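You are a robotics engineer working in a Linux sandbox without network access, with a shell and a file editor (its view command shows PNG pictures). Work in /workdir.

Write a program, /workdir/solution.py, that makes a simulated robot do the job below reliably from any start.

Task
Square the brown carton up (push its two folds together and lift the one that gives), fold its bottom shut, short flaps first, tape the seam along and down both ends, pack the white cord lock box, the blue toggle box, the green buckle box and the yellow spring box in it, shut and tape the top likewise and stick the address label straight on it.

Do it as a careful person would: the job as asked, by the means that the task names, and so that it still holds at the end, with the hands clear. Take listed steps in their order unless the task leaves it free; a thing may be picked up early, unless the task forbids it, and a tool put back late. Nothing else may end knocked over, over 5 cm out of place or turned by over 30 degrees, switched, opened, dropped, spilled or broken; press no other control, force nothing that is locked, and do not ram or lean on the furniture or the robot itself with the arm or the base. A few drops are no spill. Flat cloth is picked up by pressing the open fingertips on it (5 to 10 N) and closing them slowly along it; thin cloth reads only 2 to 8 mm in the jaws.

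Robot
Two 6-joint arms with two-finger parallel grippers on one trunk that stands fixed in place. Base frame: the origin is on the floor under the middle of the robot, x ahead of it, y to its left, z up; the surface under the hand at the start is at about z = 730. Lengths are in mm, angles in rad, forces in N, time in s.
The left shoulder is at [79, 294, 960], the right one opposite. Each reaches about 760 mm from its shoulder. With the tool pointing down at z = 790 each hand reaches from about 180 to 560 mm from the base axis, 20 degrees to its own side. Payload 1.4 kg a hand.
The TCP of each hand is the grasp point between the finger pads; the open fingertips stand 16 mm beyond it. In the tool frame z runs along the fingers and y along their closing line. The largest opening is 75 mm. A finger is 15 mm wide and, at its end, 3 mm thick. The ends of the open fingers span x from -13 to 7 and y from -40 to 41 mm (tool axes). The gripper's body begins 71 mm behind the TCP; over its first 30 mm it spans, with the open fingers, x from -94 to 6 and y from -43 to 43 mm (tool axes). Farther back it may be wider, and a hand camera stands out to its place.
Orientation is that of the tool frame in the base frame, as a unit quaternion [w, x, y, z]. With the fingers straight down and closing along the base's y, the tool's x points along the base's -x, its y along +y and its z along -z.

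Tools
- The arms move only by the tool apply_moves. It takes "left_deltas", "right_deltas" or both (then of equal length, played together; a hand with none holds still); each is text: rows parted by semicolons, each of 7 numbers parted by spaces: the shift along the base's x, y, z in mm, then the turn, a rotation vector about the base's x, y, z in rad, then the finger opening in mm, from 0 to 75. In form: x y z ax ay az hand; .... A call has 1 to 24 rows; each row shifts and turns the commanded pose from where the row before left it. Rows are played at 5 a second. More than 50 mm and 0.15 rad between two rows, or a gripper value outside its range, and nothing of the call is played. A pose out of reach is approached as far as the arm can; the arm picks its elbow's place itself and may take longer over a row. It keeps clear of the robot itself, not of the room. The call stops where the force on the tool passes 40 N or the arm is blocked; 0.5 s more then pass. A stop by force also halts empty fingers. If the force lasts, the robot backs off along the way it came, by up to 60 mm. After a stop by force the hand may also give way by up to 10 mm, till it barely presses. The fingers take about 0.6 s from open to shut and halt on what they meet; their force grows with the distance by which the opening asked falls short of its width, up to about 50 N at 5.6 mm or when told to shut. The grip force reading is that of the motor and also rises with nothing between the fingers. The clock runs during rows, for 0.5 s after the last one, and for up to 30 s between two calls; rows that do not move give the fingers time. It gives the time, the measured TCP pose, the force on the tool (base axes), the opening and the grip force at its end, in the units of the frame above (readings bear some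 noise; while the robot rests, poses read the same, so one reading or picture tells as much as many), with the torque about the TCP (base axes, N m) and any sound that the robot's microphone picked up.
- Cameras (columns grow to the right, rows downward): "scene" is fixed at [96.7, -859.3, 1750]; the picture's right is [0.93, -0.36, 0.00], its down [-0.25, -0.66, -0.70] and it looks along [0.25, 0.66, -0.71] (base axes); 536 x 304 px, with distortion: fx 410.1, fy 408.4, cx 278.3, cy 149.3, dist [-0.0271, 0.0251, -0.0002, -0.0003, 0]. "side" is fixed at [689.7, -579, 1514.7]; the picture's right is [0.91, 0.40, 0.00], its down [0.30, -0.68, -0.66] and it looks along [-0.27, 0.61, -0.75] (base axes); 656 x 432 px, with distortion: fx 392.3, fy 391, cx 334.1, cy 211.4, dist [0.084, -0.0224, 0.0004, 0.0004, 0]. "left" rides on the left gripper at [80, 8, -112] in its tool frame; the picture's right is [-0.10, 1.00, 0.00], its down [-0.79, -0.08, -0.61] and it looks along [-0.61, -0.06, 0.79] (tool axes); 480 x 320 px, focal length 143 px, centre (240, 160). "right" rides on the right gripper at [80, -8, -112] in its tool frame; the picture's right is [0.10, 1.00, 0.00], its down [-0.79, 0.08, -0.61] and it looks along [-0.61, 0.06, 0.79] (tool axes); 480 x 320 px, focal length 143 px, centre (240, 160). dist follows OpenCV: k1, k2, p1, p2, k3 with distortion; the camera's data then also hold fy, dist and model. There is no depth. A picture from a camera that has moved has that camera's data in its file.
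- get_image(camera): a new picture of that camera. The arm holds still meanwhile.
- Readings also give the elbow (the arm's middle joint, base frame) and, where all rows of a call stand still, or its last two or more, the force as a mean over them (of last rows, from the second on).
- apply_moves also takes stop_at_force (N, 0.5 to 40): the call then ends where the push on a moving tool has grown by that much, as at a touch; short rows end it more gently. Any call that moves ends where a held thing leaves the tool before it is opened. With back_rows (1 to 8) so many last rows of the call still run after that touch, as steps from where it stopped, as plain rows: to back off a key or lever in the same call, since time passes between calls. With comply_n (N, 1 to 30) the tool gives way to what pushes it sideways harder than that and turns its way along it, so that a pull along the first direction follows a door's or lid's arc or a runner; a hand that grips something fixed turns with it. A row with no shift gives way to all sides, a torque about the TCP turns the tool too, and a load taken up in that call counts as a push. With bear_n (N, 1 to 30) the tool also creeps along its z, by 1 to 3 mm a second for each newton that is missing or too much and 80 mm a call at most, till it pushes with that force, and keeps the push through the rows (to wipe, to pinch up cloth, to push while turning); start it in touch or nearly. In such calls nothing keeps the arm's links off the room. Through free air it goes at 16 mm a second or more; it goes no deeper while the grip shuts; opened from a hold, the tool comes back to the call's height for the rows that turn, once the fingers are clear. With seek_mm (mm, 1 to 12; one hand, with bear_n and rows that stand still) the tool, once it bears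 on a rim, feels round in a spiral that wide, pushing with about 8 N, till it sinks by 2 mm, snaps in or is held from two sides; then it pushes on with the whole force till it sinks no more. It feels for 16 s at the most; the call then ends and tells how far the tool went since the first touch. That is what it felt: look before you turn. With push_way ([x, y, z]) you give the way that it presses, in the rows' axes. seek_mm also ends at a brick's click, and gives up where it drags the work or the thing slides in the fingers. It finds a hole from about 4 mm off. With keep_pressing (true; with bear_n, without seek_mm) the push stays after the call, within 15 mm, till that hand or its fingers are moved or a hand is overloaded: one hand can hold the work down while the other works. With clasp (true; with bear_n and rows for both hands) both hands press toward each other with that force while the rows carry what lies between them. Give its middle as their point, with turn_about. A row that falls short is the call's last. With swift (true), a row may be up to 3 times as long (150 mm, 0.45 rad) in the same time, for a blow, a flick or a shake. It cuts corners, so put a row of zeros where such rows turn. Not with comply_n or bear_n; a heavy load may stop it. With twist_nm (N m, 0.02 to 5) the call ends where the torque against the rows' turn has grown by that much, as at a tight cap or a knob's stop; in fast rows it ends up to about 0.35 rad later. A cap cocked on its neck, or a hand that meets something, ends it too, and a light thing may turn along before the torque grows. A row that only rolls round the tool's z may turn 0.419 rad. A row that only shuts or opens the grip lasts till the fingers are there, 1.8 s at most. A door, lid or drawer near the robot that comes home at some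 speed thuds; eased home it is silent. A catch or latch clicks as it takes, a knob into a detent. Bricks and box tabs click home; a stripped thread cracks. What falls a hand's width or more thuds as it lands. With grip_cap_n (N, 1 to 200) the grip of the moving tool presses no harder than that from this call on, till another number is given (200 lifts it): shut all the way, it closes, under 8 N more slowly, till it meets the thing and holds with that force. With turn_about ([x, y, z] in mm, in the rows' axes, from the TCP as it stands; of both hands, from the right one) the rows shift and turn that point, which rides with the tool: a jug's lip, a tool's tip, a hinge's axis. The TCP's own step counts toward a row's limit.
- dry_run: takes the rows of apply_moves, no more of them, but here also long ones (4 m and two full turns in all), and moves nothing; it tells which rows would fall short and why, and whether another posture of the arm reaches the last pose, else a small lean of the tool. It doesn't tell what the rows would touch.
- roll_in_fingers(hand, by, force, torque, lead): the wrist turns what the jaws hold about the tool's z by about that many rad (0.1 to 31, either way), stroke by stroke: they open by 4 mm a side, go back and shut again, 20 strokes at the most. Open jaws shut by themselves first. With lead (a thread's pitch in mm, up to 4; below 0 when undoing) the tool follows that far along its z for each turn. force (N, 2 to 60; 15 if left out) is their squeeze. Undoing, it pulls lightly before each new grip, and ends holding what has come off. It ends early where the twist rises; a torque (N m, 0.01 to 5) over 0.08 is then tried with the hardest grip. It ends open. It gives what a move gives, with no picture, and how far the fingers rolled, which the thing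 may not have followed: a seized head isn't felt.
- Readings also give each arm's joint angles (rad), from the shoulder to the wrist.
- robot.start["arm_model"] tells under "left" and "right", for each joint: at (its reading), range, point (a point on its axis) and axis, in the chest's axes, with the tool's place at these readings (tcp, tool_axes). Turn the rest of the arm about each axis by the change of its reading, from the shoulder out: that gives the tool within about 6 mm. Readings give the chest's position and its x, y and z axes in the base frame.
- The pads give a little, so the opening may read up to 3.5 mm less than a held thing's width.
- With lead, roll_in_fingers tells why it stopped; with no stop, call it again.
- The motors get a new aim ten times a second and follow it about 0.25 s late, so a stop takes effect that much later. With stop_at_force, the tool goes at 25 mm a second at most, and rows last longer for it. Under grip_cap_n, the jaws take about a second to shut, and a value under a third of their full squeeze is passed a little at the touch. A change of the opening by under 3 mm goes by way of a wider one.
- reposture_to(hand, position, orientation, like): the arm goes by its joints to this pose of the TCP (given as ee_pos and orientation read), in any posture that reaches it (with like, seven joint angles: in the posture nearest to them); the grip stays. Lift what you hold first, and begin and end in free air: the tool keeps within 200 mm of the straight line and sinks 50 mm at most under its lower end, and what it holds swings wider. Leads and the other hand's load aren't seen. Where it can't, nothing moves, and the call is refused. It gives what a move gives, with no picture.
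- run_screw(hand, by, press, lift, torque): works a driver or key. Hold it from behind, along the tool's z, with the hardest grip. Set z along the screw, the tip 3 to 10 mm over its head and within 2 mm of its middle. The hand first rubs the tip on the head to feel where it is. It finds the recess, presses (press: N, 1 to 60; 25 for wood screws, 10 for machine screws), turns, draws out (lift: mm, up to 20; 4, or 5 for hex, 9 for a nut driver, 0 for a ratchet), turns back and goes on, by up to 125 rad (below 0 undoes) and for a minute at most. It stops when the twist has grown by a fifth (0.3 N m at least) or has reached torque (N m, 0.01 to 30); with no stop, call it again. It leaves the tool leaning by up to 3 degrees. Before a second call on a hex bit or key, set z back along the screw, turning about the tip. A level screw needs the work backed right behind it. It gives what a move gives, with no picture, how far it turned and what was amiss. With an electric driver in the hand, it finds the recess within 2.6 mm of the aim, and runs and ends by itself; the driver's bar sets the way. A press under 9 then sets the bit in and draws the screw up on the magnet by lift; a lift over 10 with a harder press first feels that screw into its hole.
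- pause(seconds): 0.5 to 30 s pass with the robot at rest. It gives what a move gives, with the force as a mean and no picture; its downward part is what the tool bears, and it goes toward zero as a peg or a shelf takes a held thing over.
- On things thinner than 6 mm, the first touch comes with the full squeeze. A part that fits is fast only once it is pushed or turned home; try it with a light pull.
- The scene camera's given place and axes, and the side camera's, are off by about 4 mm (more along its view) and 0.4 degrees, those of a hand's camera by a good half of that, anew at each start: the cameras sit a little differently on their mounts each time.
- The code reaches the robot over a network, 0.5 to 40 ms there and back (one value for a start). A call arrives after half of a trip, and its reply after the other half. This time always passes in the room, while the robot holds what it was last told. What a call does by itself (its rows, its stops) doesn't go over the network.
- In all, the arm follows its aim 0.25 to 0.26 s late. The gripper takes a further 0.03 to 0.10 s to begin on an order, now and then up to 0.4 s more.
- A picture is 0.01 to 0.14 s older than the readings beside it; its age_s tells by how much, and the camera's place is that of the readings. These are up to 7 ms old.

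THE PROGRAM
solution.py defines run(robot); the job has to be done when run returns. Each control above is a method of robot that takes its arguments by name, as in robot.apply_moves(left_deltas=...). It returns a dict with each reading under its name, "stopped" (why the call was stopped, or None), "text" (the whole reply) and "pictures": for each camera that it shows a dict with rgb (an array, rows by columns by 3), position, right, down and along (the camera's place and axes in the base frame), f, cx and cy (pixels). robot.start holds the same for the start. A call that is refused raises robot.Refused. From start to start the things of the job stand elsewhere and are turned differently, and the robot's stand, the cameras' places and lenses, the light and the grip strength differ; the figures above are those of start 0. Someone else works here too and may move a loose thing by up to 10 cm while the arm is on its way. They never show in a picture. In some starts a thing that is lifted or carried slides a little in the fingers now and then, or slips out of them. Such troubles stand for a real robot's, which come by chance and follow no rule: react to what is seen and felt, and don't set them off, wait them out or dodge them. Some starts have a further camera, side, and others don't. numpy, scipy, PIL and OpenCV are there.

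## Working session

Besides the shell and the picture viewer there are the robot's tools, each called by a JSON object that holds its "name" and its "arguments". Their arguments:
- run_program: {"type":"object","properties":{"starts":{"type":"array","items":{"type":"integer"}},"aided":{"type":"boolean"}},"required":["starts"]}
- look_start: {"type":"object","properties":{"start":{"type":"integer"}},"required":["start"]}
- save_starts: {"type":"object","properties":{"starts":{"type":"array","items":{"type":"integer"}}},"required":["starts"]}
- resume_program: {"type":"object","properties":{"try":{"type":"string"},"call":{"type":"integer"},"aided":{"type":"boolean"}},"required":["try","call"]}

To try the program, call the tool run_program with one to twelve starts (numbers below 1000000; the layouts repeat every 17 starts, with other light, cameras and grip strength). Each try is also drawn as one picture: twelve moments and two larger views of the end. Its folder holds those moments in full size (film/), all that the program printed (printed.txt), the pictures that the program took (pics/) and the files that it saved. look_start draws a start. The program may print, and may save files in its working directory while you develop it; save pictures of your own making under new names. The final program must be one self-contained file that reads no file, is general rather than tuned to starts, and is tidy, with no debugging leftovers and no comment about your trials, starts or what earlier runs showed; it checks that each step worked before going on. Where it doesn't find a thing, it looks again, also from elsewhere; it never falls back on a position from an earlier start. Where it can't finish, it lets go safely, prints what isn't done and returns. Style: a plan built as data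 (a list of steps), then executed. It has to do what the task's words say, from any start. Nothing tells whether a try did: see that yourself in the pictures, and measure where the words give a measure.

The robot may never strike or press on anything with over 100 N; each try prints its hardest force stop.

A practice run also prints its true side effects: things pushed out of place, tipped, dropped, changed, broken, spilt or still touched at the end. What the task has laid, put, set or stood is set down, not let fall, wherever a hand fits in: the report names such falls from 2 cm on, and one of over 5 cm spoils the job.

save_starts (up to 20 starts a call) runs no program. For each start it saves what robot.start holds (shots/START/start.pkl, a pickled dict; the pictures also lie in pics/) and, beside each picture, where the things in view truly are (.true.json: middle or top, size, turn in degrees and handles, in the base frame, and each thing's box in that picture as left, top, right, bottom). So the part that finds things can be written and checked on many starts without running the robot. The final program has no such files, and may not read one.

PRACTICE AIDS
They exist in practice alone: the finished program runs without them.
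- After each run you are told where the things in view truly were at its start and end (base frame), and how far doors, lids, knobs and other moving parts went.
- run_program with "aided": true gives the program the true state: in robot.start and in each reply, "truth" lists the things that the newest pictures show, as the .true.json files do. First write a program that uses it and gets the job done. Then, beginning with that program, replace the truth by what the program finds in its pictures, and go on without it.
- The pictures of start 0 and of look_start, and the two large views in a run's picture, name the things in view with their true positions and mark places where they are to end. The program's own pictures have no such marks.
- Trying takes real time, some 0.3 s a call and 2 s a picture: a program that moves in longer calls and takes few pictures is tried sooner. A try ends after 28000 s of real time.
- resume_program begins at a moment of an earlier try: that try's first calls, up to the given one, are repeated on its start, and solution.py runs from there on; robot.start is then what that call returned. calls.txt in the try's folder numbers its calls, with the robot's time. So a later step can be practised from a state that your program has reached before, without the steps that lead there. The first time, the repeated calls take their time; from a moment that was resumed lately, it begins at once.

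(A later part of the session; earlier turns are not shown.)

```bash
cd /workdir && cat src/h_steps.py
```

```text
# ---------------------------------------------------------------------------
# The steps of the job
# ---------------------------------------------------------------------------

CREASE_TIME = 14                            # seconds that a fold is held to make it stay
SHORT_PUSH, LONG_PUSH = 4.5, 8
SLIDING = 3                                 # pull that a thing under a fingertip needs
LOOSE = (*BOXES, "gun")

# The hand that takes a loose thing, its opening on the way there, the thing's width,
# and the place (x, y, yaw) where it is least in the way.
Handling = collections.namedtuple("Handling", "hand gap width aside")
HANDLING = {"gun": Handling("right", GUN_GAP, 22, (390, -480, 75)),
            **dict.fromkeys(BOXES, Handling("left", OPEN - 3, 50, (380, 420, 0)))}

# Where the carton is worked on: the hand poses that must be possible there, the ideal
# place (x, y, yaw) and the yaws that are tried.
Station = collections.namedtuple("Station", "needs ideal yaws")
SQUARING = Station(Planner.squaring_poses, (420, -90, 90), range(60, 121, 10))
FOLDING = Station(functools.partial(Planner.folding_poses, packed=False), (410, -50, 100), range(70, 131, 15))
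TAPING = Station(Planner.taping_poses, (440, 0, 105), range(90, 136, 15))
HALF_TURNED = Station(functools.partial(Planner.turning_poses, motion=turn("z", -95)), (460, 0, 45), (40, 45, 52))
TURNED = Station(Planner.taping_poses, (450, 0, -50), (-42, -50, -58))
TUMBLING = Station(functools.partial(Planner.turning_poses, motion=turn("x", 90)), (425, -20, 90), (80, 90, 100))
FILLING = Station(Planner.filling_poses, (410, 60, 90), range(75, 121, 15))
CLOSING = FILLING._replace(needs=functools.partial(Planner.folding_poses, packed=True))
LABELLING = Station(Planner.label_poses, (450, 0, 90), range(60, 131, 10))


class Job(Watcher):
    def get_ready(self):
        self.survey()
        self.gun_home, self.packed = self.things["gun"], []

    @contextlib.contextmanager
    def without(self, names):
        """Plan as if some things were out of the way."""
        self.ignored = names
        yield
        self.ignored = ()

    def loose(self):
        """The loose things that are on the table, the nearest first."""
        return sorted(set(LOOSE) & set(self.things), key=lambda name: norm(origin(self.things[name].pose)))

    def park(self, hand):
        """Take a hand out of the way, to its own side."""
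        x, y, z, lean = combinations((230, 280, 340), (260, 320, 380), (980, 1040, 1120), (20, 40))
        poses = shift(x, -SIGN[hand] * y, z) @ pointing(0, lean)
        choice = self.choose(hand, poses[:, None], OPEN, abs(y - 350) / 20 + abs(x - 280) / 50 + z / 100,
                             held=self.arms[hand].held, beside=self.standing_balls(OTHER[hand]))
        if choice.merit > 0:
            self.travel(hand, choice.poses[0])

    def reach(self, *choices):
        """Bring hands to the first poses of their choices, one after the other."""
        def hindered(choice):
            poses, room = (choice.poses, 3 * ROOM) if len(choices) == 1 else (choice.poses[0], ROOM)
            return ball_distance(self.sweep(choice.hand, poses, choice.gap, self.arms[choice.hand].held),
                                 self.standing_balls(OTHER[choice.hand])) < room

        if min(choice.merit for choice in choices) <= -6:
            raise NoRoom("no room for the hands")
        order = sorted(choices, key=hindered)
        for attempt in range(3):
            try:
                if attempt or hindered(order[0]):
                    self.park(OTHER[order[0].hand])
                for choice in order:
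                    self.travel(choice.hand, choice.poses[0], None if self.arms[choice.hand].held else choice.gap)
                return
            except NoWay:
                order.reverse()
        raise NoWay("no free way for the hands")

    def approach(self, name, *choices):
        """Bring hands to a thing. Gives their poses, adjusted to what is seen from there."""
        before = self.things[name].pose
        self.reach(*choices)
        after = self.confirm(name).pose
        distance, angle = apart(before, after)
        if distance > 12 or angle > 7:
            raise Trouble(f"the {name} has moved")
        return [after @ inv(before) @ choice.poses for choice in choices]

    def stand_clear(self):
        for hand in HANDS:
            with contextlib.suppress(NoWay):
                self.park(hand)

    def recover(self):
        """After a mishap: leave off pushing, back away and set down what is held."""
        self.ignored, self.unknown = (), []
        self.move({hand: [Aim(arm.pose(), arm.aim.gap)] for hand, arm in self.arms.items()}, SLOW, dwell=3)
        carrying = {hand: arm for hand, arm in self.arms.items() if arm.held and arm.held.name in LOOSE}
        for hand, arm in carrying.items():
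            if self.opening(hand) < HANDLING[arm.held.name].width / 2:
                self.things[arm.held.name], arm.held = fallen(arm.held.at(arm.pose() @ arm.held.pose)), None
        self.nudge({hand: 25 * Z - 25 * arm.aim.pose[:3, 2] for hand, arm in self.arms.items()}, SLOW)
        for hand, arm in carrying.items():
            if arm.held:
                self.put(hand, arm.held.rest)
        self.stand_clear()

    # -- Loose things --------------------------------------------------------

    def pick(self, name, choice):
        """Take a thing from the table, with the first two poses of a choice."""
        hand, gap, width, _ = HANDLING[name]
        arm, grip = self.arms[hand], self.approach(name, choice._replace(gap=gap))[0][1]
        self.move({hand: [Aim(grip @ shift(z=-40), gap)]}, 10, dwell=1)
        self.settle(hand)
        self.move({hand: [Aim(grip, gap)]}, 10, dwell=1)
        self.grip(hand, 0)
        if abs(self.opening(hand) - width) > 6:
            self.grip(hand, gap)
            raise Trouble(f"the fingers missed the {name}")
        thing = self.things.pop(name)
        arm.held = thing.at(inv(grip) @ thing.pose, name=name, rest=thing.pose)
        self.nudge({hand: 45 * Z - 25 * arm.aim.pose[:3, 2]}, 10)

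    def put(self, hand, pose):
        """Set down what a hand holds."""
        arm = self.arms[hand]
        name, gap = arm.held.name, HANDLING[arm.held.name].gap
        tool = pose @ inv(arm.held.pose)
        self.travel(hand, moved(tool, 45 * Z - 15 * tool[:3, 2]))
        self.move({hand: [Aim(moved(tool, 20 * Z)), Aim(tool)]}, SLOW, dwell=1)
        self.things[name], arm.held = arm.held.at(pose), None
        self.move({hand: [Aim(tool)]}, dwell=2)
        self.grip(hand, gap)
        self.move({hand: [Aim(tool @ HOVER, gap)]})

    def relocate(self, name, suitable, ideal=None):
        """Move a box or the gun to a suitable place, near an ideal one or else off to the side."""
        hand, gap, _, aside = HANDLING[name]
        grips, cost = gun_grips() if name == "gun" else box_grips((0, 15), range(-20, 51, 10), range(-24, 25, 8))

        def needs(place):
            yield self.pick_poses(hand, name, grips, gap, cost, [self.things[name], place])

        for _ in range(2):
            if self.pick_poses(hand, name, grips, gap).merit < 3:
                self.pull_nearer(name)
        ideal = ideal or aside
        yaws = ideal[2] + (np.arange(-180, 180, 20) if name == "gun" else np.arange(-100, 101, 25))
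        places = self.free_places(name, self.things[name], ideal, yaws, (300, 540), 10)
        goal = self.best_place(filter(suitable, places), needs)
        if goal is None:
            raise NoRoom(f"no place for the {name}")
        self.pick(name, next(needs(goal)))
        self.put(hand, goal.pose)
        self.see(name)

    def lay_ready(self, name, poses_for):
        """See to it that a thing lies where it can be taken with certain poses, and give those."""
        if poses_for(self.see(name)).merit < 4:
            self.relocate(name, lambda place: poses_for(place).merit > 10)
        return poses_for(self.things[name])

    def make_room(self, names, way, choices):
        """Clear some loose things from where the hands and the carton are going to be."""
        balls = np.vstack([self.sweep(choice.hand, choice.poses, choice.gap) for choice in choices]
                          + [np.pad(moment.points(), ((0, 0), (0, 1))) for moment in way[1:]])

        def room(thing):
            return (block_distance(balls[:, :3], thing.blocks()) - balls[:, 3]).min()

        for name in self.loose():
            if name in names and room(self.things[name]) < ROOM and room(self.see(name)) < ROOM:
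                self.relocate(name, lambda place: room(place) > ROOM + 8)

    # -- Moving the carton ---------------------------------------------------

    def suits(self, station, carton, least):
        """Whether the carton can be worked on where it is."""
        return (min(station.yaws) - 12 < yaw_of(carton.pose) < max(station.yaws) + 12
                and self.footing(carton, ("carton",)) > -8
                and all(choice.merit > least for choice in station.needs(self, carton)))

    def place_carton(self, station):
        """See to it that the carton is at a station."""
        for least in (AMPLE / 2, 1, 0, -3):
            if self.suits(station, self.see("carton"), least):
                return
            self.move_carton(station)
        raise Trouble("the carton does not get to its place")

    def move_carton(self, station, tumble=0):
        """Clear a place for a station and move the carton there, or as far toward it as one hold allows."""
        carton = self.see("carton")
        for name in self.loose():
            with contextlib.suppress(Trouble):
                self.confirm(name)
        flat = carton.skew < -80
        way_to = functools.partial(sliding_way if flat else carton_way, carton)

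        def holds(way):
            return self.sliding_poses(way) if flat else (self.clasp_poses(hand, way) for hand in HANDS)

        def search(station, tumble, least):
            def needs(place):
                yield from station.needs(self, place.tidied())
                way = way_to(place)
                if min(self.footing(moment, ("carton",)) for moment in way[2:-1]) > -12:
                    yield from holds(way)
                else:
                    yield Choice(-100, None, None, None)

            places = self.free_places("carton", carton.at(carton.pose @ turn("x", tumble)), *station[1:],
                                      room=14 if tumble else 4)
            goal = self.best_place(places, needs, least)
            return goal and (way_to(goal), list(needs(goal)))

        yaw = (yaw_of(carton.pose) + station.ideal[2]) / 2
        halfway = TUMBLING if tumble else Station(lambda *_: (), (*station.ideal[:2], yaw), (yaw - 12, yaw, yaw + 12))
        for wish in ((station, tumble, AMPLE / 2), (station, tumble, 0), (halfway, 0, 0)):
            for names in ((), BOXES, LOOSE):
                with self.without(names):
                    found = search(*wish)
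                with contextlib.suppress(NoRoom):
                    if found:
                        self.make_room(names, *found)
                        return (self.drag if flat else self.clasp)("carton", found[0], list(holds(found[0])))
        raise Trouble("no place to work on the carton")

    def tumble(self, station, end):
        """Give the carton a quarter turn about its length, toward having a given end up."""
        carton = self.see("carton")
        rises = carton.at(carton.pose @ turn("x", -90)).tidied().upper_end() == end
        self.move_carton(station, -90 if rises else 90)

    def drag(self, name, way, choices):
        """Slide a thing over the table, under shut fingertips or pinched between open ones."""
        poses, gap = dict(zip([choice.hand for choice in choices], self.approach(name, *choices))), choices[0].gap
        push = Z * (0 if gap else -8)
        self.move({hand: [Aim(poses[hand][1], gap), Aim(poses[hand][1], 0, push)] for hand in poses}, SLOW, dwell=3)
        self.things[name] = way[-1]
        self.move({hand: [Aim(pose, 0, push + SLIDING * unit(origin(pose - before)))
                          for before, pose in zip(poses[hand][1:], poses[hand][2:-1])] for hand in poses}, SLOW)
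        self.move({hand: [Aim(self.arms[hand].pose()), Aim(self.arms[hand].pose(), gap)] for hand in poses}, SLOW, dwell=3)
        self.nudge(dict.fromkeys(poses, 45 * Z))

    def pull_nearer(self, name):
        """Slide a thing that lies too far off to be lifted toward the arm."""
        thing, (hand, gap, _, _) = self.things[name], HANDLING[name]
        home = azimuth(origin(ARM_BASE[hand]) - origin(thing.pose))
        ways = [sliding_way(thing, thing.at(moved(thing.pose, length * heading(home + aside))))
                for length in (130, 90, 50) for aside in (0, 20, -20, 40, -40, 60, -60)]

        def hold(way):
            if name == "gun":
                return self.drag_poses(hand, name, way, HANDLE_END, [yaw_of(thing.pose)], [0], gap)
            return self.drag_poses(hand, name, way, BOX_HALF * Z)

        way = max(ways, key=lambda way: min(8, hold(way).merit, *(self.footing(moment, (name,)) for moment in way[1:])))
        self.drag(name, way, [hold(way)])
        self.see(name)

    def clasp(self, name, way, choices):
        """Carry the carton between the two hands."""
        carton, poses = way[0], dict(zip(HANDS, self.approach(name, *choices)))
        squeeze = 5 + 1.3 * carton.weight
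        paths = {}
        for hand in HANDS:
            bearing = [0] + [carton.weight / 2] * (len(way) - 3) + [0, 0]
            paths[hand] = [Aim(pose, 0, lift * Z - squeeze * wall[:3, 0])
                           for pose, wall, lift in zip(poses[hand][1:], clasped_walls(hand, way), bearing)]
        self.move({hand: [Aim(poses[hand][1])] + paths[hand][:2] for hand in HANDS}, SLOW)
        self.move({hand: paths[hand][2:-2] for hand in HANDS}, 12)
        self.things["carton"] = way[-1].tidied()
        self.move({hand: [*paths[hand][-2:], Aim(poses[hand][-2]), Aim(poses[hand][-1])] for hand in HANDS}, SLOW)

    # -- Squaring up ---------------------------------------------------------

    def diagonal(self, carton, angle):
        """The direction from the right fold to the left one."""
        return bed_of(carton)[:3, :3] @ unit(-origin(right_fold(angle)))

    def open_carton(self):
        """Push the two folds together and lift the right one."""
        carton = self.see("carton")
        angles = [angle for angle, _ in OPENING]
        left, right = self.approach("carton", self.stop_poses(carton, angles), self.lift_poses(carton))
        carton = self.things["carton"]
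        pushes = [push * self.diagonal(carton, angle) for angle, push in OPENING]
        paths = {"left": [Aim(pose, 0, -0.8 * push * vec(1, 1, 0) - 6 * Z) for pose, push in zip(left[1:], pushes)],
                 "right": [Aim(pose, 0, push + min(angle / 6, 3) * Z)
                           for pose, push, angle in zip(right[2:], pushes, angles)]}
        self.set_stop(left, [Aim(pose) for pose in right[:2]])
        for k in range(len(OPENING)):
            self.move({hand: paths[hand][k:k + 1] for hand in HANDS}, SLOW, dwell=2)
            self.peek("opening")
            gave = self.lag("right") @ carton.pose[:3, 0] < 22
            if not gave:
                break
        self.wait(6)
        self.move({"left": [Aim(left[k + 1], 0, -3 * Z)],
                   "right": [Aim(pose) for pose in right[k + 2:-5 if gave else 1:-1]]}, SLOW)
        self.things["carton"] = carton.opened(25 if gave else 2)
        along = carton.pose[:3, 0]
        self.nudge({"left": 10 * along + 15 * Z, "right": -25 * along}, SLOW)
        self.nudge({"left": 30 * Z, "right": 50 * Z})

    def set_stop(self, poses, right):
        """Stand the left fingers on the table, while the right hand goes through some aims."""
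        self.move({"left": [Aim(poses[0]), Aim(moved(poses[1], 20 * Z))], "right": right[:1]}, SLOW, dwell=1)
        self.settle("left")
        self.move({"left": [Aim(poses[1]), Aim(poses[1], 0, -6 * Z)], "right": right[1:]}, SLOW, dwell=1)

    def overbend_carton(self):
        """Take the risen fold well past square, so that it springs back to square."""
        carton = self.see("carton")
        angles = np.linspace(carton.skew + 90, OVERBEND[0], 6)
        left, right = self.approach("carton", self.stop_poses(carton, angles), self.hook_poses(carton, angles))
        along = carton.pose[:3, 0]
        self.set_stop(left, [Aim(pose, OPEN) for pose in right[:2]])
        self.move({"left": [Aim(pose, 0, -3 * along - 5 * Z) for pose in left[1:]],
                   "right": [Aim(pose, OPEN, 2 * along) for pose in right[2:-len(OVERBEND)]]}, SLOW)
        self.peek("hooked")
        bearing = [Aim(pose, OPEN, -4 * Z, vec(0, OPEN / 2, TIP)) for pose in right[-len(OVERBEND):]]
        self.move({"right": bearing[:1], "left": [Aim(left[-1])]}, SLOW)
        self.nudge({"left": 25 * along + 15 * Z}, SLOW)
        self.things["carton"] = carton.opened(OVERBEND[0])
        self.park("left")
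        self.peek("left off")
        self.move({"right": bearing[1:]}, SLOW)
        self.wait(3)
        self.peek("over")
        self.move({"right": [Aim(aim.pose, OPEN) for aim in bearing[-2::-1]]}, SLOW)
        self.nudge({"right": 60 * Z})
        self.things["carton"] = carton.opened(90)

    # -- Folding -------------------------------------------------------------

    def fold_short_flaps(self, packed):
        carton = self.see("carton")
        most = {"left": 180, "right": ON_STACK if packed else 180}
        choices = [self.short_flap_poses(hand, carton, most[hand]) for hand in HANDS]
        paths = {}
        poses = dict(zip(HANDS, self.approach("carton", *choices)))
        for hand in HANDS:
            angles = np.minimum(SHORT_FOLD, most[hand])
            pushes = np.where(angles < SHORT_FOLD, 8, np.where(angles > 0, SHORT_PUSH, 1))
            paths[hand] = [Aim(pose, 0, -push * carton.flap(OWN_END[hand], angle)[:3, 0])
                           for pose, angle, push in zip(poses[hand], angles, pushes)][1:]
        self.move(paths, 10)
        self.wait(CREASE_TIME)
        self.peek("short held")
        self.move({hand: [Aim(pose) for pose in poses[hand][-2:1:-1]] for hand in HANDS}, 10)
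        self.things["carton"] = carton.folded({0: 92, 2: 58 if packed else 92})

    def fold_long_flap(self, side, packed):
        carton = self.see("carton")
        hand, push, hold = self.long_flap_poses(carton, side, packed)
        helper, (push, hold) = OTHER[hand], self.approach("carton", push, hold)
        down = -15 * Z if packed else np.zeros(3)
        self.move({hand: [Aim(push[1])], helper: [Aim(hold[1]), Aim(hold[1], 0, down)]}, SLOW)

        def round_crease(pose):
            x, _, z = point_of(inv(carton.flap(side, 0)) @ pose @ inv(AT_TIP)).T
            return np.arctan2(-x, z)

        def bear(angle, slope):
            k, share = divmod(np.interp(angle, LONG_FOLD, np.linspace(0, len(push) - 1.001, len(push))), 1)
            force = -strength * carton.flap(side, np.clip(slope, 25, 90))[:3, 0]
            self.move({hand: [Aim(blend(*push[int(k):][:2], share), 0, force)],
                       helper: [Aim(hold[1], 0, down - force * vec(1, 1, 0))]}, SLOW, dwell=1)
            pose = moved(self.arms[hand].pose(), self.lag(helper) * vec(1, 1, 0))
            return np.interp(round_crease(pose), round_crease(push), LONG_FOLD)

        carton, strength, angle = self.things["carton"], LONG_PUSH, 0
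        for _ in range(12):
            before, angle = angle, bear(angle + 18, angle + 12)
            strength = np.clip(strength + (before + 16 - angle) / 8, LONG_PUSH - 2, LONG_PUSH + 7)
            self.peek("fold %.0f %.1f" % (angle, strength))
            if angle > 80:
                break
        strength += 1
        if bear(90, angle + 8) < 76:
            self.peek("failed")
            raise Trouble("the long flap does not fold")
        self.wait(CREASE_TIME)
        self.peek("long held")
        self.move({helper: [Aim(hold[1]), Aim(hold[0])]}, SLOW)
        self.move({hand: [Aim(pose) for pose in push[:-6:-1]]}, SLOW)
        self.things["carton"] = carton.folded({0: 90, 2: 90, side: 53})

    # -- Taping --------------------------------------------------------------

    def take_gun(self):
        self.pick("gun", self.lay_ready("gun", lambda place: self.pick_poses("right", "gun", TAPING_GRIP[None],
                                                                           GUN_GAP, places=[place])))

    def tape(self):
        """Lay a strip up the right end and along the seam, and cut it on the far edge."""
        right = self.arms["right"]
        carton = self.see("carton")
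        self.take_gun()
        straddle = self.approach("carton", *self.taping_poses(carton, right.held))[1]

        def roll(place, push=(0, 0), off=(0, 0, 0)):
            return Aim(gun_on(carton, *np.add(STROKE[place], off)) @ inv(right.held.pose), 0,
                       push[0] * carton.pose[:3, 0] + push[1] * Z, point_of(right.held.pose, *ROLLER))

        self.move({"left": [Aim(moved(straddle[1], 30 * Z), OPEN), Aim(moved(straddle[1], 15 * Z), OPEN, -10 * Z),
                            Aim(straddle[1], OPEN, -(17 if carton.taped[0].any() else 24) * Z)]}, SLOW, dwell=2)
        carton = self.things["carton"] = self.things["carton"].shut()
        if self.confirm("carton").flaps[0].min() < 80 or apart(carton.pose, self.things["carton"].pose)[0] > 10:
            raise Trouble("the flaps are not held down")
        self.see_held("right")
        self.move({"right": [roll("before")]}, SLOW, dwell=1)
        self.settle("right")
        self.move({"right": [roll("start")]}, 6)
        self.steer("right", [roll("start", (5, 0)), roll("rise", (5, 0), (0, -22, 0)), roll("rise", (4.5, 0))])
        self.move({"right": [roll("rise", off=(-3, 0, 0)), roll("rise", off=(-5, 20, 0)),
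                             roll("on", off=(-16, 9, 0)), roll("on", off=(0, 8, 0))]}, 6, dwell=1)
        self.settle("right")
        trim = self.steer("right", [roll("on", (0, -3)), roll("on", (0, -6.5)),
                                    roll("tacked", (0, -6.5), (-35, 0, 0)), roll("tacked", (0, -6.5))])
        self.peek("tacked")
        self.move({"left": [Aim(straddle[1], OPEN), Aim(straddle[0], OPEN)]}, SLOW)
        self.park("left")
        self.steer("right", [roll("off", (0, -6.5), (-45 * k, 0, 3 * k)) for k in (2, 1, 0)], trim)
        self.move({"right": [roll("off", (1, -1), (12, 0, -10)), roll("cut", (0, -1), (0, 12, 0)), roll("cut", (0, -2))]}, 6)
        self.peek("cut")
        self.move({"right": [roll("cut"), roll("cut", off=(10, 70, 10))]}, SLOW)
        self.put("right", right.held.rest)
        if self.tape_shows():
            self.things["carton"].taped[0, OWN_END["right"]] = True

    # -- Packing -------------------------------------------------------------

    def next_box(self, carton):
        """The first box that can be laid ready for packing, and the poses for that."""
        for name in sorted(set(BOXES) & set(self.things), key=BOXES.index):
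            with contextlib.suppress(NoRoom):
                return name, self.lay_ready(name, functools.partial(self.packing_poses, carton, len(self.packed), name))
        raise Trouble("no box can be taken")

    def pack(self):
        name, choice = self.next_box(self.see("carton"))
        self.pick(name, choice)
        arm = self.arms["left"]
        way = choice.poses[2:] @ arm.held.pose
        self.travel("left", choice.poses[2])
        self.see_held("left")
        distance, angle = apart(way[0] @ inv(arm.held.pose), choice.poses[2])
        if distance > 14 or angle > 12:
            raise Trouble(f"the {name} has slid in the fingers")
        way, = self.approach("carton", choice._replace(poses=way @ inv(arm.held.pose)))
        self.move({"left": [Aim(pose) for pose in way]}, 10, dwell=1)
        self.peek("in")
        if norm(self.lag("left")) > 14:
            self.move({"left": [Aim(pose) for pose in way[::-1]]}, 10)
            raise Trouble(f"the {name} does not go in")
        box, arm.held = arm.held.at(way[-1] @ arm.held.pose), None
        self.packed.append(name)
        self.things["carton"].weight += 0.8
        self.grip("left", BOX_GAP)
        self.move({"left": [Aim(pose, BOX_GAP) for pose in way[-2::-1]]})
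        self.peek("packed", name, self.track(name, box, self.views_of(box)), self.views_of(box))

    # -- The label -----------------------------------------------------------

    def take_label(self, hold):
        hand, arm = hold.hand, self.arms[hold.hand]
        poses, = self.approach("label", hold._replace(gap=LABEL_GAP))
        self.move({hand: [Aim(pose, LABEL_GAP) for pose in poses[:2]]}, SLOW, dwell=1)
        self.settle(hand)
        self.grip(hand, 0)
        label = self.things.pop("label")
        arm.held = label.at(inv(poses[1]) @ label.pose, name="label")
        self.move({hand: [Aim(poses[2])]}, 5)

    def stick_label(self):
        carton = self.see("carton")
        if "label" in self.things:
            self.see("label")
            self.label_hold = self.label_poses(carton), carton.pose
            self.take_label(self.label_hold[0][0])
        (hold, press), planned = self.label_hold
        hand, helper, arm = hold.hand, press.hand, self.arms[hold.hand]
        over, on, off = self.approach("carton", hold._replace(poses=carton.pose @ inv(planned) @ hold.poses[3:]))[0]
        self.move({hand: [Aim(on), Aim(on, 0, -1.5 * Z)]}, 6)
        label, pressing = arm.held.at(on @ arm.held.pose), on @ inv(hold.poses[4]) @ press.poses
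        along = label.pose[:3, 0]

        def dab(place):
            pose = moved(pressing[1], (place - 5) * along)
            return [Aim(moved(pose, 25 * Z)), Aim(pose), Aim(pose, 0, -11 * Z)]

        self.travel(helper, moved(pressing[0], LABEL_THIRD * along), 0)
        self.peek("laid", "label", self.track("label", label, self.views_of(label)), self.views_of(label))
        self.move({helper: dab(LABEL_THIRD)}, SLOW, dwell=3)
        self.move({helper: dab(LABEL_THIRD)[::-1] + dab(5)}, SLOW, dwell=3)
        arm.held = None
        self.move({hand: [Aim(moved(on, 6 * Z), 12)]}, dwell=3)
        self.move({hand: [Aim(off, 12)]}, 4)
        self.nudge({hand: 20 * Z - 50 * along})
        self.move({helper: dab(5)[::-1] + dab(-LABEL_THIRD)}, SLOW, dwell=3)
        self.move({helper: dab(-LABEL_THIRD)[::-1]}, SLOW)
        self.things["stuck label"] = label.at(moved(label.pose, -2.5 * Z))

    def return_gun(self):
        """Lay the gun where it was found, or as near to that as can be."""
        home = self.gun_home.pose
        if apart(self.see("gun").pose, home)[0] > 20:
            self.relocate("gun", lambda place: True, (*origin(home)[:2], yaw_of(home)))

    # -- Checks --------------------------------------------------------------

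    def is_open(self, angle):
        return self.see("carton").skew + 90 > angle

    def stands(self, *ends):
        return self.see("carton").upper_end() in ends

    def is_folded(self, *sides):
        return self.see("carton").flaps[0, sides].min() > 35

    def has_strips(self, count):
        return self.things["carton"].taped[0].sum() >= count

    def is_turned(self):
        return self.see("carton").taped[0, OWN_END["left"]]

    def is_packed(self, count):
        return len(self.packed) >= count

    def is_labelled(self):
        if "stuck label" not in self.things:
            return False
        place = inv(self.see("carton").pose) @ self.see("stuck label").pose
        return abs(wrap(yaw_of(place), 180)) < 6 and (abs(origin(place)[:2]) < (50, 40)).all()
```

```bash
cd /workdir && cat src/i_plan.py dev.py solution.py; ls tools
```

```text
# ---------------------------------------------------------------------------
# The plan
# ---------------------------------------------------------------------------

# A step brings the carton to its station, does its action and makes its check.
# If that goes wrong, it is tried again with other poses.
Step = collections.namedtuple("Step", "what station action check", defaults=(None,))
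call = operator.methodcaller
TRIES = 5


def shutting(end, station, packed):
    """The steps that fold an end of the carton shut and tape it."""
    return [
        Step(f"fold the short {end} flaps", station, call("fold_short_flaps", packed), call("is_folded", *SHORT_SIDES)),
        Step(f"fold the far {end} flap", station, call("fold_long_flap", FAR, packed), call("is_folded", FAR)),
        Step(f"fold the near {end} flap", station, call("fold_long_flap", NEAR, False), call("is_folded", NEAR)),
        Step(f"tape the {end} from one end", TAPING, call("tape"), call("has_strips", 1)),
        Step("turn the carton round", HALF_TURNED, call("move_carton", TURNED), call("is_turned")),
        Step(f"tape the {end} from the other end", TAPING, call("tape"), call("has_strips", 2)),
    ]


PLAN = [
    Step("find the things", None, call("get_ready")),
    Step("open the flat carton", SQUARING, call("open_carton"), call("is_open", 12)),
    Step("square the carton up", None, call("overbend_carton"), call("is_open", 82)),
    Step("stand the carton bottom up", None, call("tumble", FOLDING, "bottom"), call("stands", "bottom")),
    *shutting("bottom", FOLDING, packed=False),
    Step("lay the carton on its side", TUMBLING, call("tumble", TUMBLING, "top"), call("stands", None, "top")),
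    Step("stand the carton top up", None, call("tumble", FILLING, "top"), call("stands", "top")),
    *[Step(f"pack box {count} of 4", FILLING, call("pack"), call("is_packed", count)) for count in (1, 2, 3, 4)],
    *shutting("top", CLOSING, packed=True),
    Step("stick the address label on", LABELLING, call("stick_label"), call("is_labelled")),
    Step("put the tape gun back", None, call("return_gun")),
    Step("take the hands away", None, call("stand_clear")),
]


def perform(job, step):
    """Do a step of the plan. Tells whether it worked."""
    for tries in range(TRIES):
        try:
            if tries and step.check and step.check(job):
                return True
            job.whim = 4 * tries
            if step.station and not any(arm.held for arm in job.arms.values()):
                job.place_carton(step.station)
            step.action(job)
            if not step.check or step.check(job):
                return True
            print(f"{step.what}: not yet as it should be")
        except (Trouble, job.robot.Refused) as trouble:
            print(f"{step.what}: {trouble}")
            with contextlib.suppress(Trouble, job.robot.Refused):
                job.recover()
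    return False


def run(robot):
    job = Job(robot)
    for number, step in enumerate(PLAN):
        if not perform(job, step):
            print("Not done:", "; ".join(later.what for later in PLAN[number:]))
            return
    print("The carton is packed, taped and labelled.")
"""development harness: loads src/*.py into one namespace, counts calls, saves/resumes state"""
import glob,pickle,sys,time,types,os
sys.path[:0]=['/workdir','/workdir/tools']
S=types.ModuleType('core'); sys.modules['core']=S
for f in sorted(glob.glob(os.environ.get('SRC','/workdir/src')+'/*.py')): exec(compile(open(f).read(),f,'exec'),S.__dict__)
from core import *
import lib0
np.set_printoptions(precision=1,suppress=True,linewidth=200)
def log(*a):
    with open('log.txt','a') as f: print(*a,file=f)
class Tap:
    def __init__(s,r,n=0): s.r=r; s.n=n; s.start=r.start; s.Refused=r.Refused; s.truth=r.start.get('truth',[]); s.pics=0; s.t0=time.time(); s.limit=1e9
    def __getattr__(s,k):
        f=getattr(s.r,k)
        def g(**kw):
            if time.time()-s.t0>s.limit: raise Quit('time')
            try: r=f(**kw)
            except s.Refused as e: log('  !! refused',s.n,k,str(e)[:200]); raise
            s.n+=1
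            if k=='get_image': s.truth=r.get('truth',[]); s.pics+=1
            else:
                for l in r['text'].split('\n'):
                    if l and not l.startswith(('left_','right_','chest','t:')) and 'joints allow' not in l and 'stops so far' not in l: log('  !!',s.n,l[:200])
            return r
        return g
class Quit(Exception): pass
def TT(m): return {t['name'].replace('brown carton ',''):t for t in m.robot.truth}
def true_carton(T):
    o,R,th,fl,e=lib0.carton_from_truth(T); P=np.eye(4); P[:3,:3]=R; P[:3,3]=o+R@vec(-75*cos(th),1.75+75*sin(th),0)
    c=Carton(P,th-90); c.flaps=np.array([[fl.get(k+e,np.nan) for k in 'lbrf'] for e in 'tb'])
    if R[2,2]<-.7: c.pose=P@turn('x',180); c.skew=-c.skew; c.flaps=c.flaps[::-1][:,[0,3,2,1]]
    if abs(R[2,2])>.7 and c.pose[1,0]<0: c.pose=c.pose@turn('z',180); c.flaps=np.roll(c.flaps,2,1)
    return c
def rundir(run,start): return '/workdir/runs/%03d_start%d'%(int(run),int(start))
def slim(v):
    w=copy.copy(v); w.lens={k:x for k,x in v.lens.items() if k!='rgb'}; w.rgb=w.colours=None; w.png=cv2.imencode('.png',np.ascontiguousarray(v.lens['rgb'],np.uint8))[1]; return w
def fat(w,d):
    pass
    w.lens['rgb']=cv2.imdecode(w.png,1) if hasattr(w,'png') else cv2.imread(picfile(d,int(w.file[:3])))[:,:,::-1].copy(); w.rgb=cv2.GaussianBlur(w.lens['rgb'],(0,0),.7); w.colours=w.sort_colours(); return w
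def dump(m,file,**more):
    w=copy.copy(m); w.robot=None; w.views={}; w.seen=set(); w.reply={k:v for k,v in m.reply.items() if k not in('arm_model','truth')}
    pickle.dump(dict(m=w,truth=m.robot.truth,n=m.robot.n,**more),open(file,'wb'))
def look(run,start,n):
    """a logged look: dict with m, views, name, sighting, truth"""
    d=rundir(run,start); o=pickle.load(open(sorted(glob.glob('%s/v%03d*.pk'%(d,int(n))))[0] if str(n).isdigit() else '%s/v%s.pk'%(d,n),'rb')); o['views']=[fat(v,d) for v in o['views']]; o['T']={t['name'].replace('brown carton ',''):t for t in o['truth']}; return o
PP=lambda t:'%.0f,%.0f/%.0f'%(*origin(t.pose)[:2],yaw_of(t.pose))
def cstr(c): return PP(c)+' sk%.0f %s'%(c.skew,c.flaps[0].round())+(' tilt %.0f'%np.degrees(np.arccos(min(1,c.pose[2,2]))) if .05<c.pose[2,2]<.999 else ' lies'*bool(c.lies()))
def tcarton(m):
    try: return true_carton(TT(m))
    except Exception: return None
def gun_truth(m):
    g=TT(m).get('red tape gun'); a=m.arms['right']
    if not g or not a.held or a.held.name!='gun': return None
    c,R=lib0.gun_from_truth(g,(a.pose()@a.held.pose)[:3,:3]); P=shift(*c); P[:3,:3]=R; return P
class Dev(Job):
    SNAP=()
    def view_of(m,name,picture):
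        v=super().view_of(name,picture); v.file='%03d_%s'%(m.robot.n,name); return v
    def peek(m,note,name=None,s=None,views=None):
        head='#%d %.0fs %s'%(m.robot.n,m.reply['t'],note)
        if name is None:
            txt=' '.join('%s%s%s'%(h[0].upper(),-m.lag(h).round(),np.round(m.reply[h+'_wrist_force'])) for h in HANDS)
            if note in m.SNAP:
                m.robot.get_image(camera='side' if 'side' in m.cams else 'scene'); c=tcarton(m); txt+=' true '+cstr(c) if c else ''
                if c and (P:=gun_truth(m)) is not None: P=inv(c.pose)@P; txt+=' roller %s swing %.0f axis %s'%((point_of(P,*ROLLER)-TOP*Z).round(),np.degrees(np.arcsin(-P[0,0])),(P[:3,2]*57.3).round())
            return log(head,txt)
        dump(m,'v%03d%s.pk'%(m.robot.n,name[:3]+note[0]),views=[slim(v) for v in views],name=name,sighting=s)
        if note=='tape': return log(head,(s*10).round())
        t=TT(m).get({'gun':'red tape gun','label':'address label','stuck label':'address label'}.get(getattr(s.thing,'name',name),getattr(s.thing,'name',name)))
        txt='%s %d/%d d%.1f %s '%(name.split()[0],s.found,s.missed,s.doubt,''.join(v.file.split('_')[1][0] for v in views))
        if name=='carton':
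            c=tcarton(m); txt+=cstr(s.thing)
            if c: txt+=' err %s %.1f sk%.0f fl%s'%((origin(s.thing.pose)-origin(c.pose)).round(),wrap(yaw_of(s.thing.pose)-yaw_of(c.pose),180),c.skew,c.flaps[0].round())+(' TILT' if .05<c.pose[2,2]<.999 else '')
        else:
            txt+=PP(s.thing)
            if t: txt+=' err %s %.1f'%((origin(s.thing.pose)-t['centre']).round(),wrap(yaw_of(s.thing.pose)-t['yaw']-90*('label' in t['name']),180))+(' tilt %d'%t['tilt'] if t['tilt'] else '')
        log(head,txt)
    def put(m,h,pose): log('#%d put'%m.robot.n,m.arms[h].held.name.split()[0],PP(m.arms[h].held.at(pose))); super().put(h,pose)
    def drag(m,n,way,c): log('#%d drag'%m.robot.n,n,PP(way[-1]),[round(x.merit) for x in c]); super().drag(n,way,c)
    def clasp(m,n,way,c): log('#%d clasp'%m.robot.n,PP(way[-1]),[round(x.merit) for x in c]); super().clasp(n,way,c)
def drive(robot,last=99,troubles=3,minutes=60,resume=None,snap=(),first=None):
    """run the plan with logging; resume=(run,start,step)"""
    cv2.setNumThreads(1); Dev.SNAP=snap; k0=0; count=[0]
    if resume:
        o=pickle.load(open('%s/step%02d.pk'%(rundir(*resume[:2]),resume[2]),'rb')); m=o['m']; m.robot=Tap(robot,o['n']); k0=resume[2]
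    else: m=Dev(Tap(robot)); m.cams=list(robot.start['pictures'])
    m.robot.limit=minutes*60
    def say(*a):
        log('#%d TROUBLE'%m.robot.n,*a); print('#%d'%m.robot.n,*a); count[0]+=1
        if count[0]>=troubles: raise Quit('troubles')
    S.print=say
    try:
        if first: first(m)
        for k in range(k0,min(last+1,len(PLAN))):
            log('== %d %s #%d %.0fs real %.0f cpu %.0f'%(k,PLAN[k].what,m.robot.n,m.reply['t'],time.time()-m.robot.t0,time.process_time())); dump(m,'step%02d.pk'%k)
            if not perform(m,PLAN[k]): raise Quit('failed')
        k+=1; dump(m,'step%02d.pk'%k); end='done'
    except Quit as e: end=str(e)
    except Exception:
        import traceback; log(traceback.format_exc()); end=traceback.format_exc()[-300:]
    txt='END step %d %s #%d sim %.0f real %.0f cpu %.0f pics %d'%(k,end,m.robot.n,m.reply['t'],time.time()-m.robot.t0,time.process_time(),m.robot.pics); log(txt); print(txt)

def cam_pose(p):
    P=shift(*p['position']); P[:3,:3]=np.c_[p['right'],p['down'],p['along']]; return P
COL=np.array([(140,170,200),(170,130,80),(230,140,20),(255,0,0),(255,255,0),(0,200,0),(0,0,255),(255,255,255),(150,150,150),(30,30,30),(150,80,90)],np.uint8)
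def draw(v,things,s=1.0,classes=False,reach=3):
    im=cv2.resize((COL[v.colours] if classes else v.lens['rgb'])[:,:,::-1],None,fx=s,fy=s,interpolation=cv2.INTER_CUBIC).copy()
    cv2.drawContours(im,cv2.findContours(cv2.resize(np.isfinite(v.screen).astype(np.uint8),im.shape[1::-1],interpolation=0),cv2.RETR_LIST,cv2.CHAIN_APPROX_NONE)[0],-1,(255,0,255),1)
    for t in things:
        for col,bl in t.looks():
            E=edge_points(bl)[:,0]; mm=v.match(col,bl,getattr(v,'scr',[]),reach); v.rim=mm.expected
            for u in v.project(E[getattr(v,'rim',slice(None))]): cv2.circle(im,tuple(((u+.5)*s-.5).round().astype(int).tolist()),1,(0,0,255),-1)
            for u in v.project(E[mm.index]): cv2.circle(im,tuple(((u+.5)*s-.5).round().astype(int).tolist()),1,(0,255,0),-1)
    return im[::-1,::-1].copy() if v.camera.arm else im
def zoom(v,things,centre,half,classes=False,size=300,reach=3):
    c=v.project(np.array([centre],float))[0]; r=max(12,half*v.focal[0]/((centre-origin(v.pose))@v.pose[:3,2])); s=size/2/r
    im=draw(v,things,s,classes,reach)
    if v.camera.arm: im=im[::-1,::-1]
    im[[0,-1]]=im[:,[0,-1]]=0; im=cv2.getRectSubPix(np.ascontiguousarray(im),(size,size),tuple(((c+.5)*s).tolist()))
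    return im[::-1,::-1].copy() if v.camera.arm else im
def picfile(d,n):
    """the runner's file of the picture taken by call n"""
    calls=[int(l.split()[0]) for l in open(d+'/calls.txt') if 'get_image' in l]; F=sorted((f for f in glob.glob(d+'/pics/*.png') if not os.path.basename(f).startswith('000')),key=lambda f:int(os.path.basename(f).split('_')[0]))
    return F[calls.index(n)-len(calls)]
import os; os.environ['OMP_NUM_THREADS']=os.environ['OPENBLAS_NUM_THREADS']='1'
import sys; sys.path.insert(0,'/workdir')
from dev import *
def run(robot): drive(robot,troubles=5,minutes=48,snap=('opening','over','long held','failed','cut','in'))
__pycache__
all.sh
ba.py
ba2.py
ba3.py
ba4.py
ba5.py
ba6.py
ba7.py
bt.py
build.py
bv.py
cal4.py
ed.py
fake.py
full4.py
lay.py
lg
lh
lv.py
map.py
mm.py
mont.py
pc.py
pv.py
ray.py
reg.py
s10.py
s11.py
s2.py
s3.py
s4.py
s5.py
s6.py
s7.py
s8.py
s9.py
srch.py
sv.py
t1.py
```

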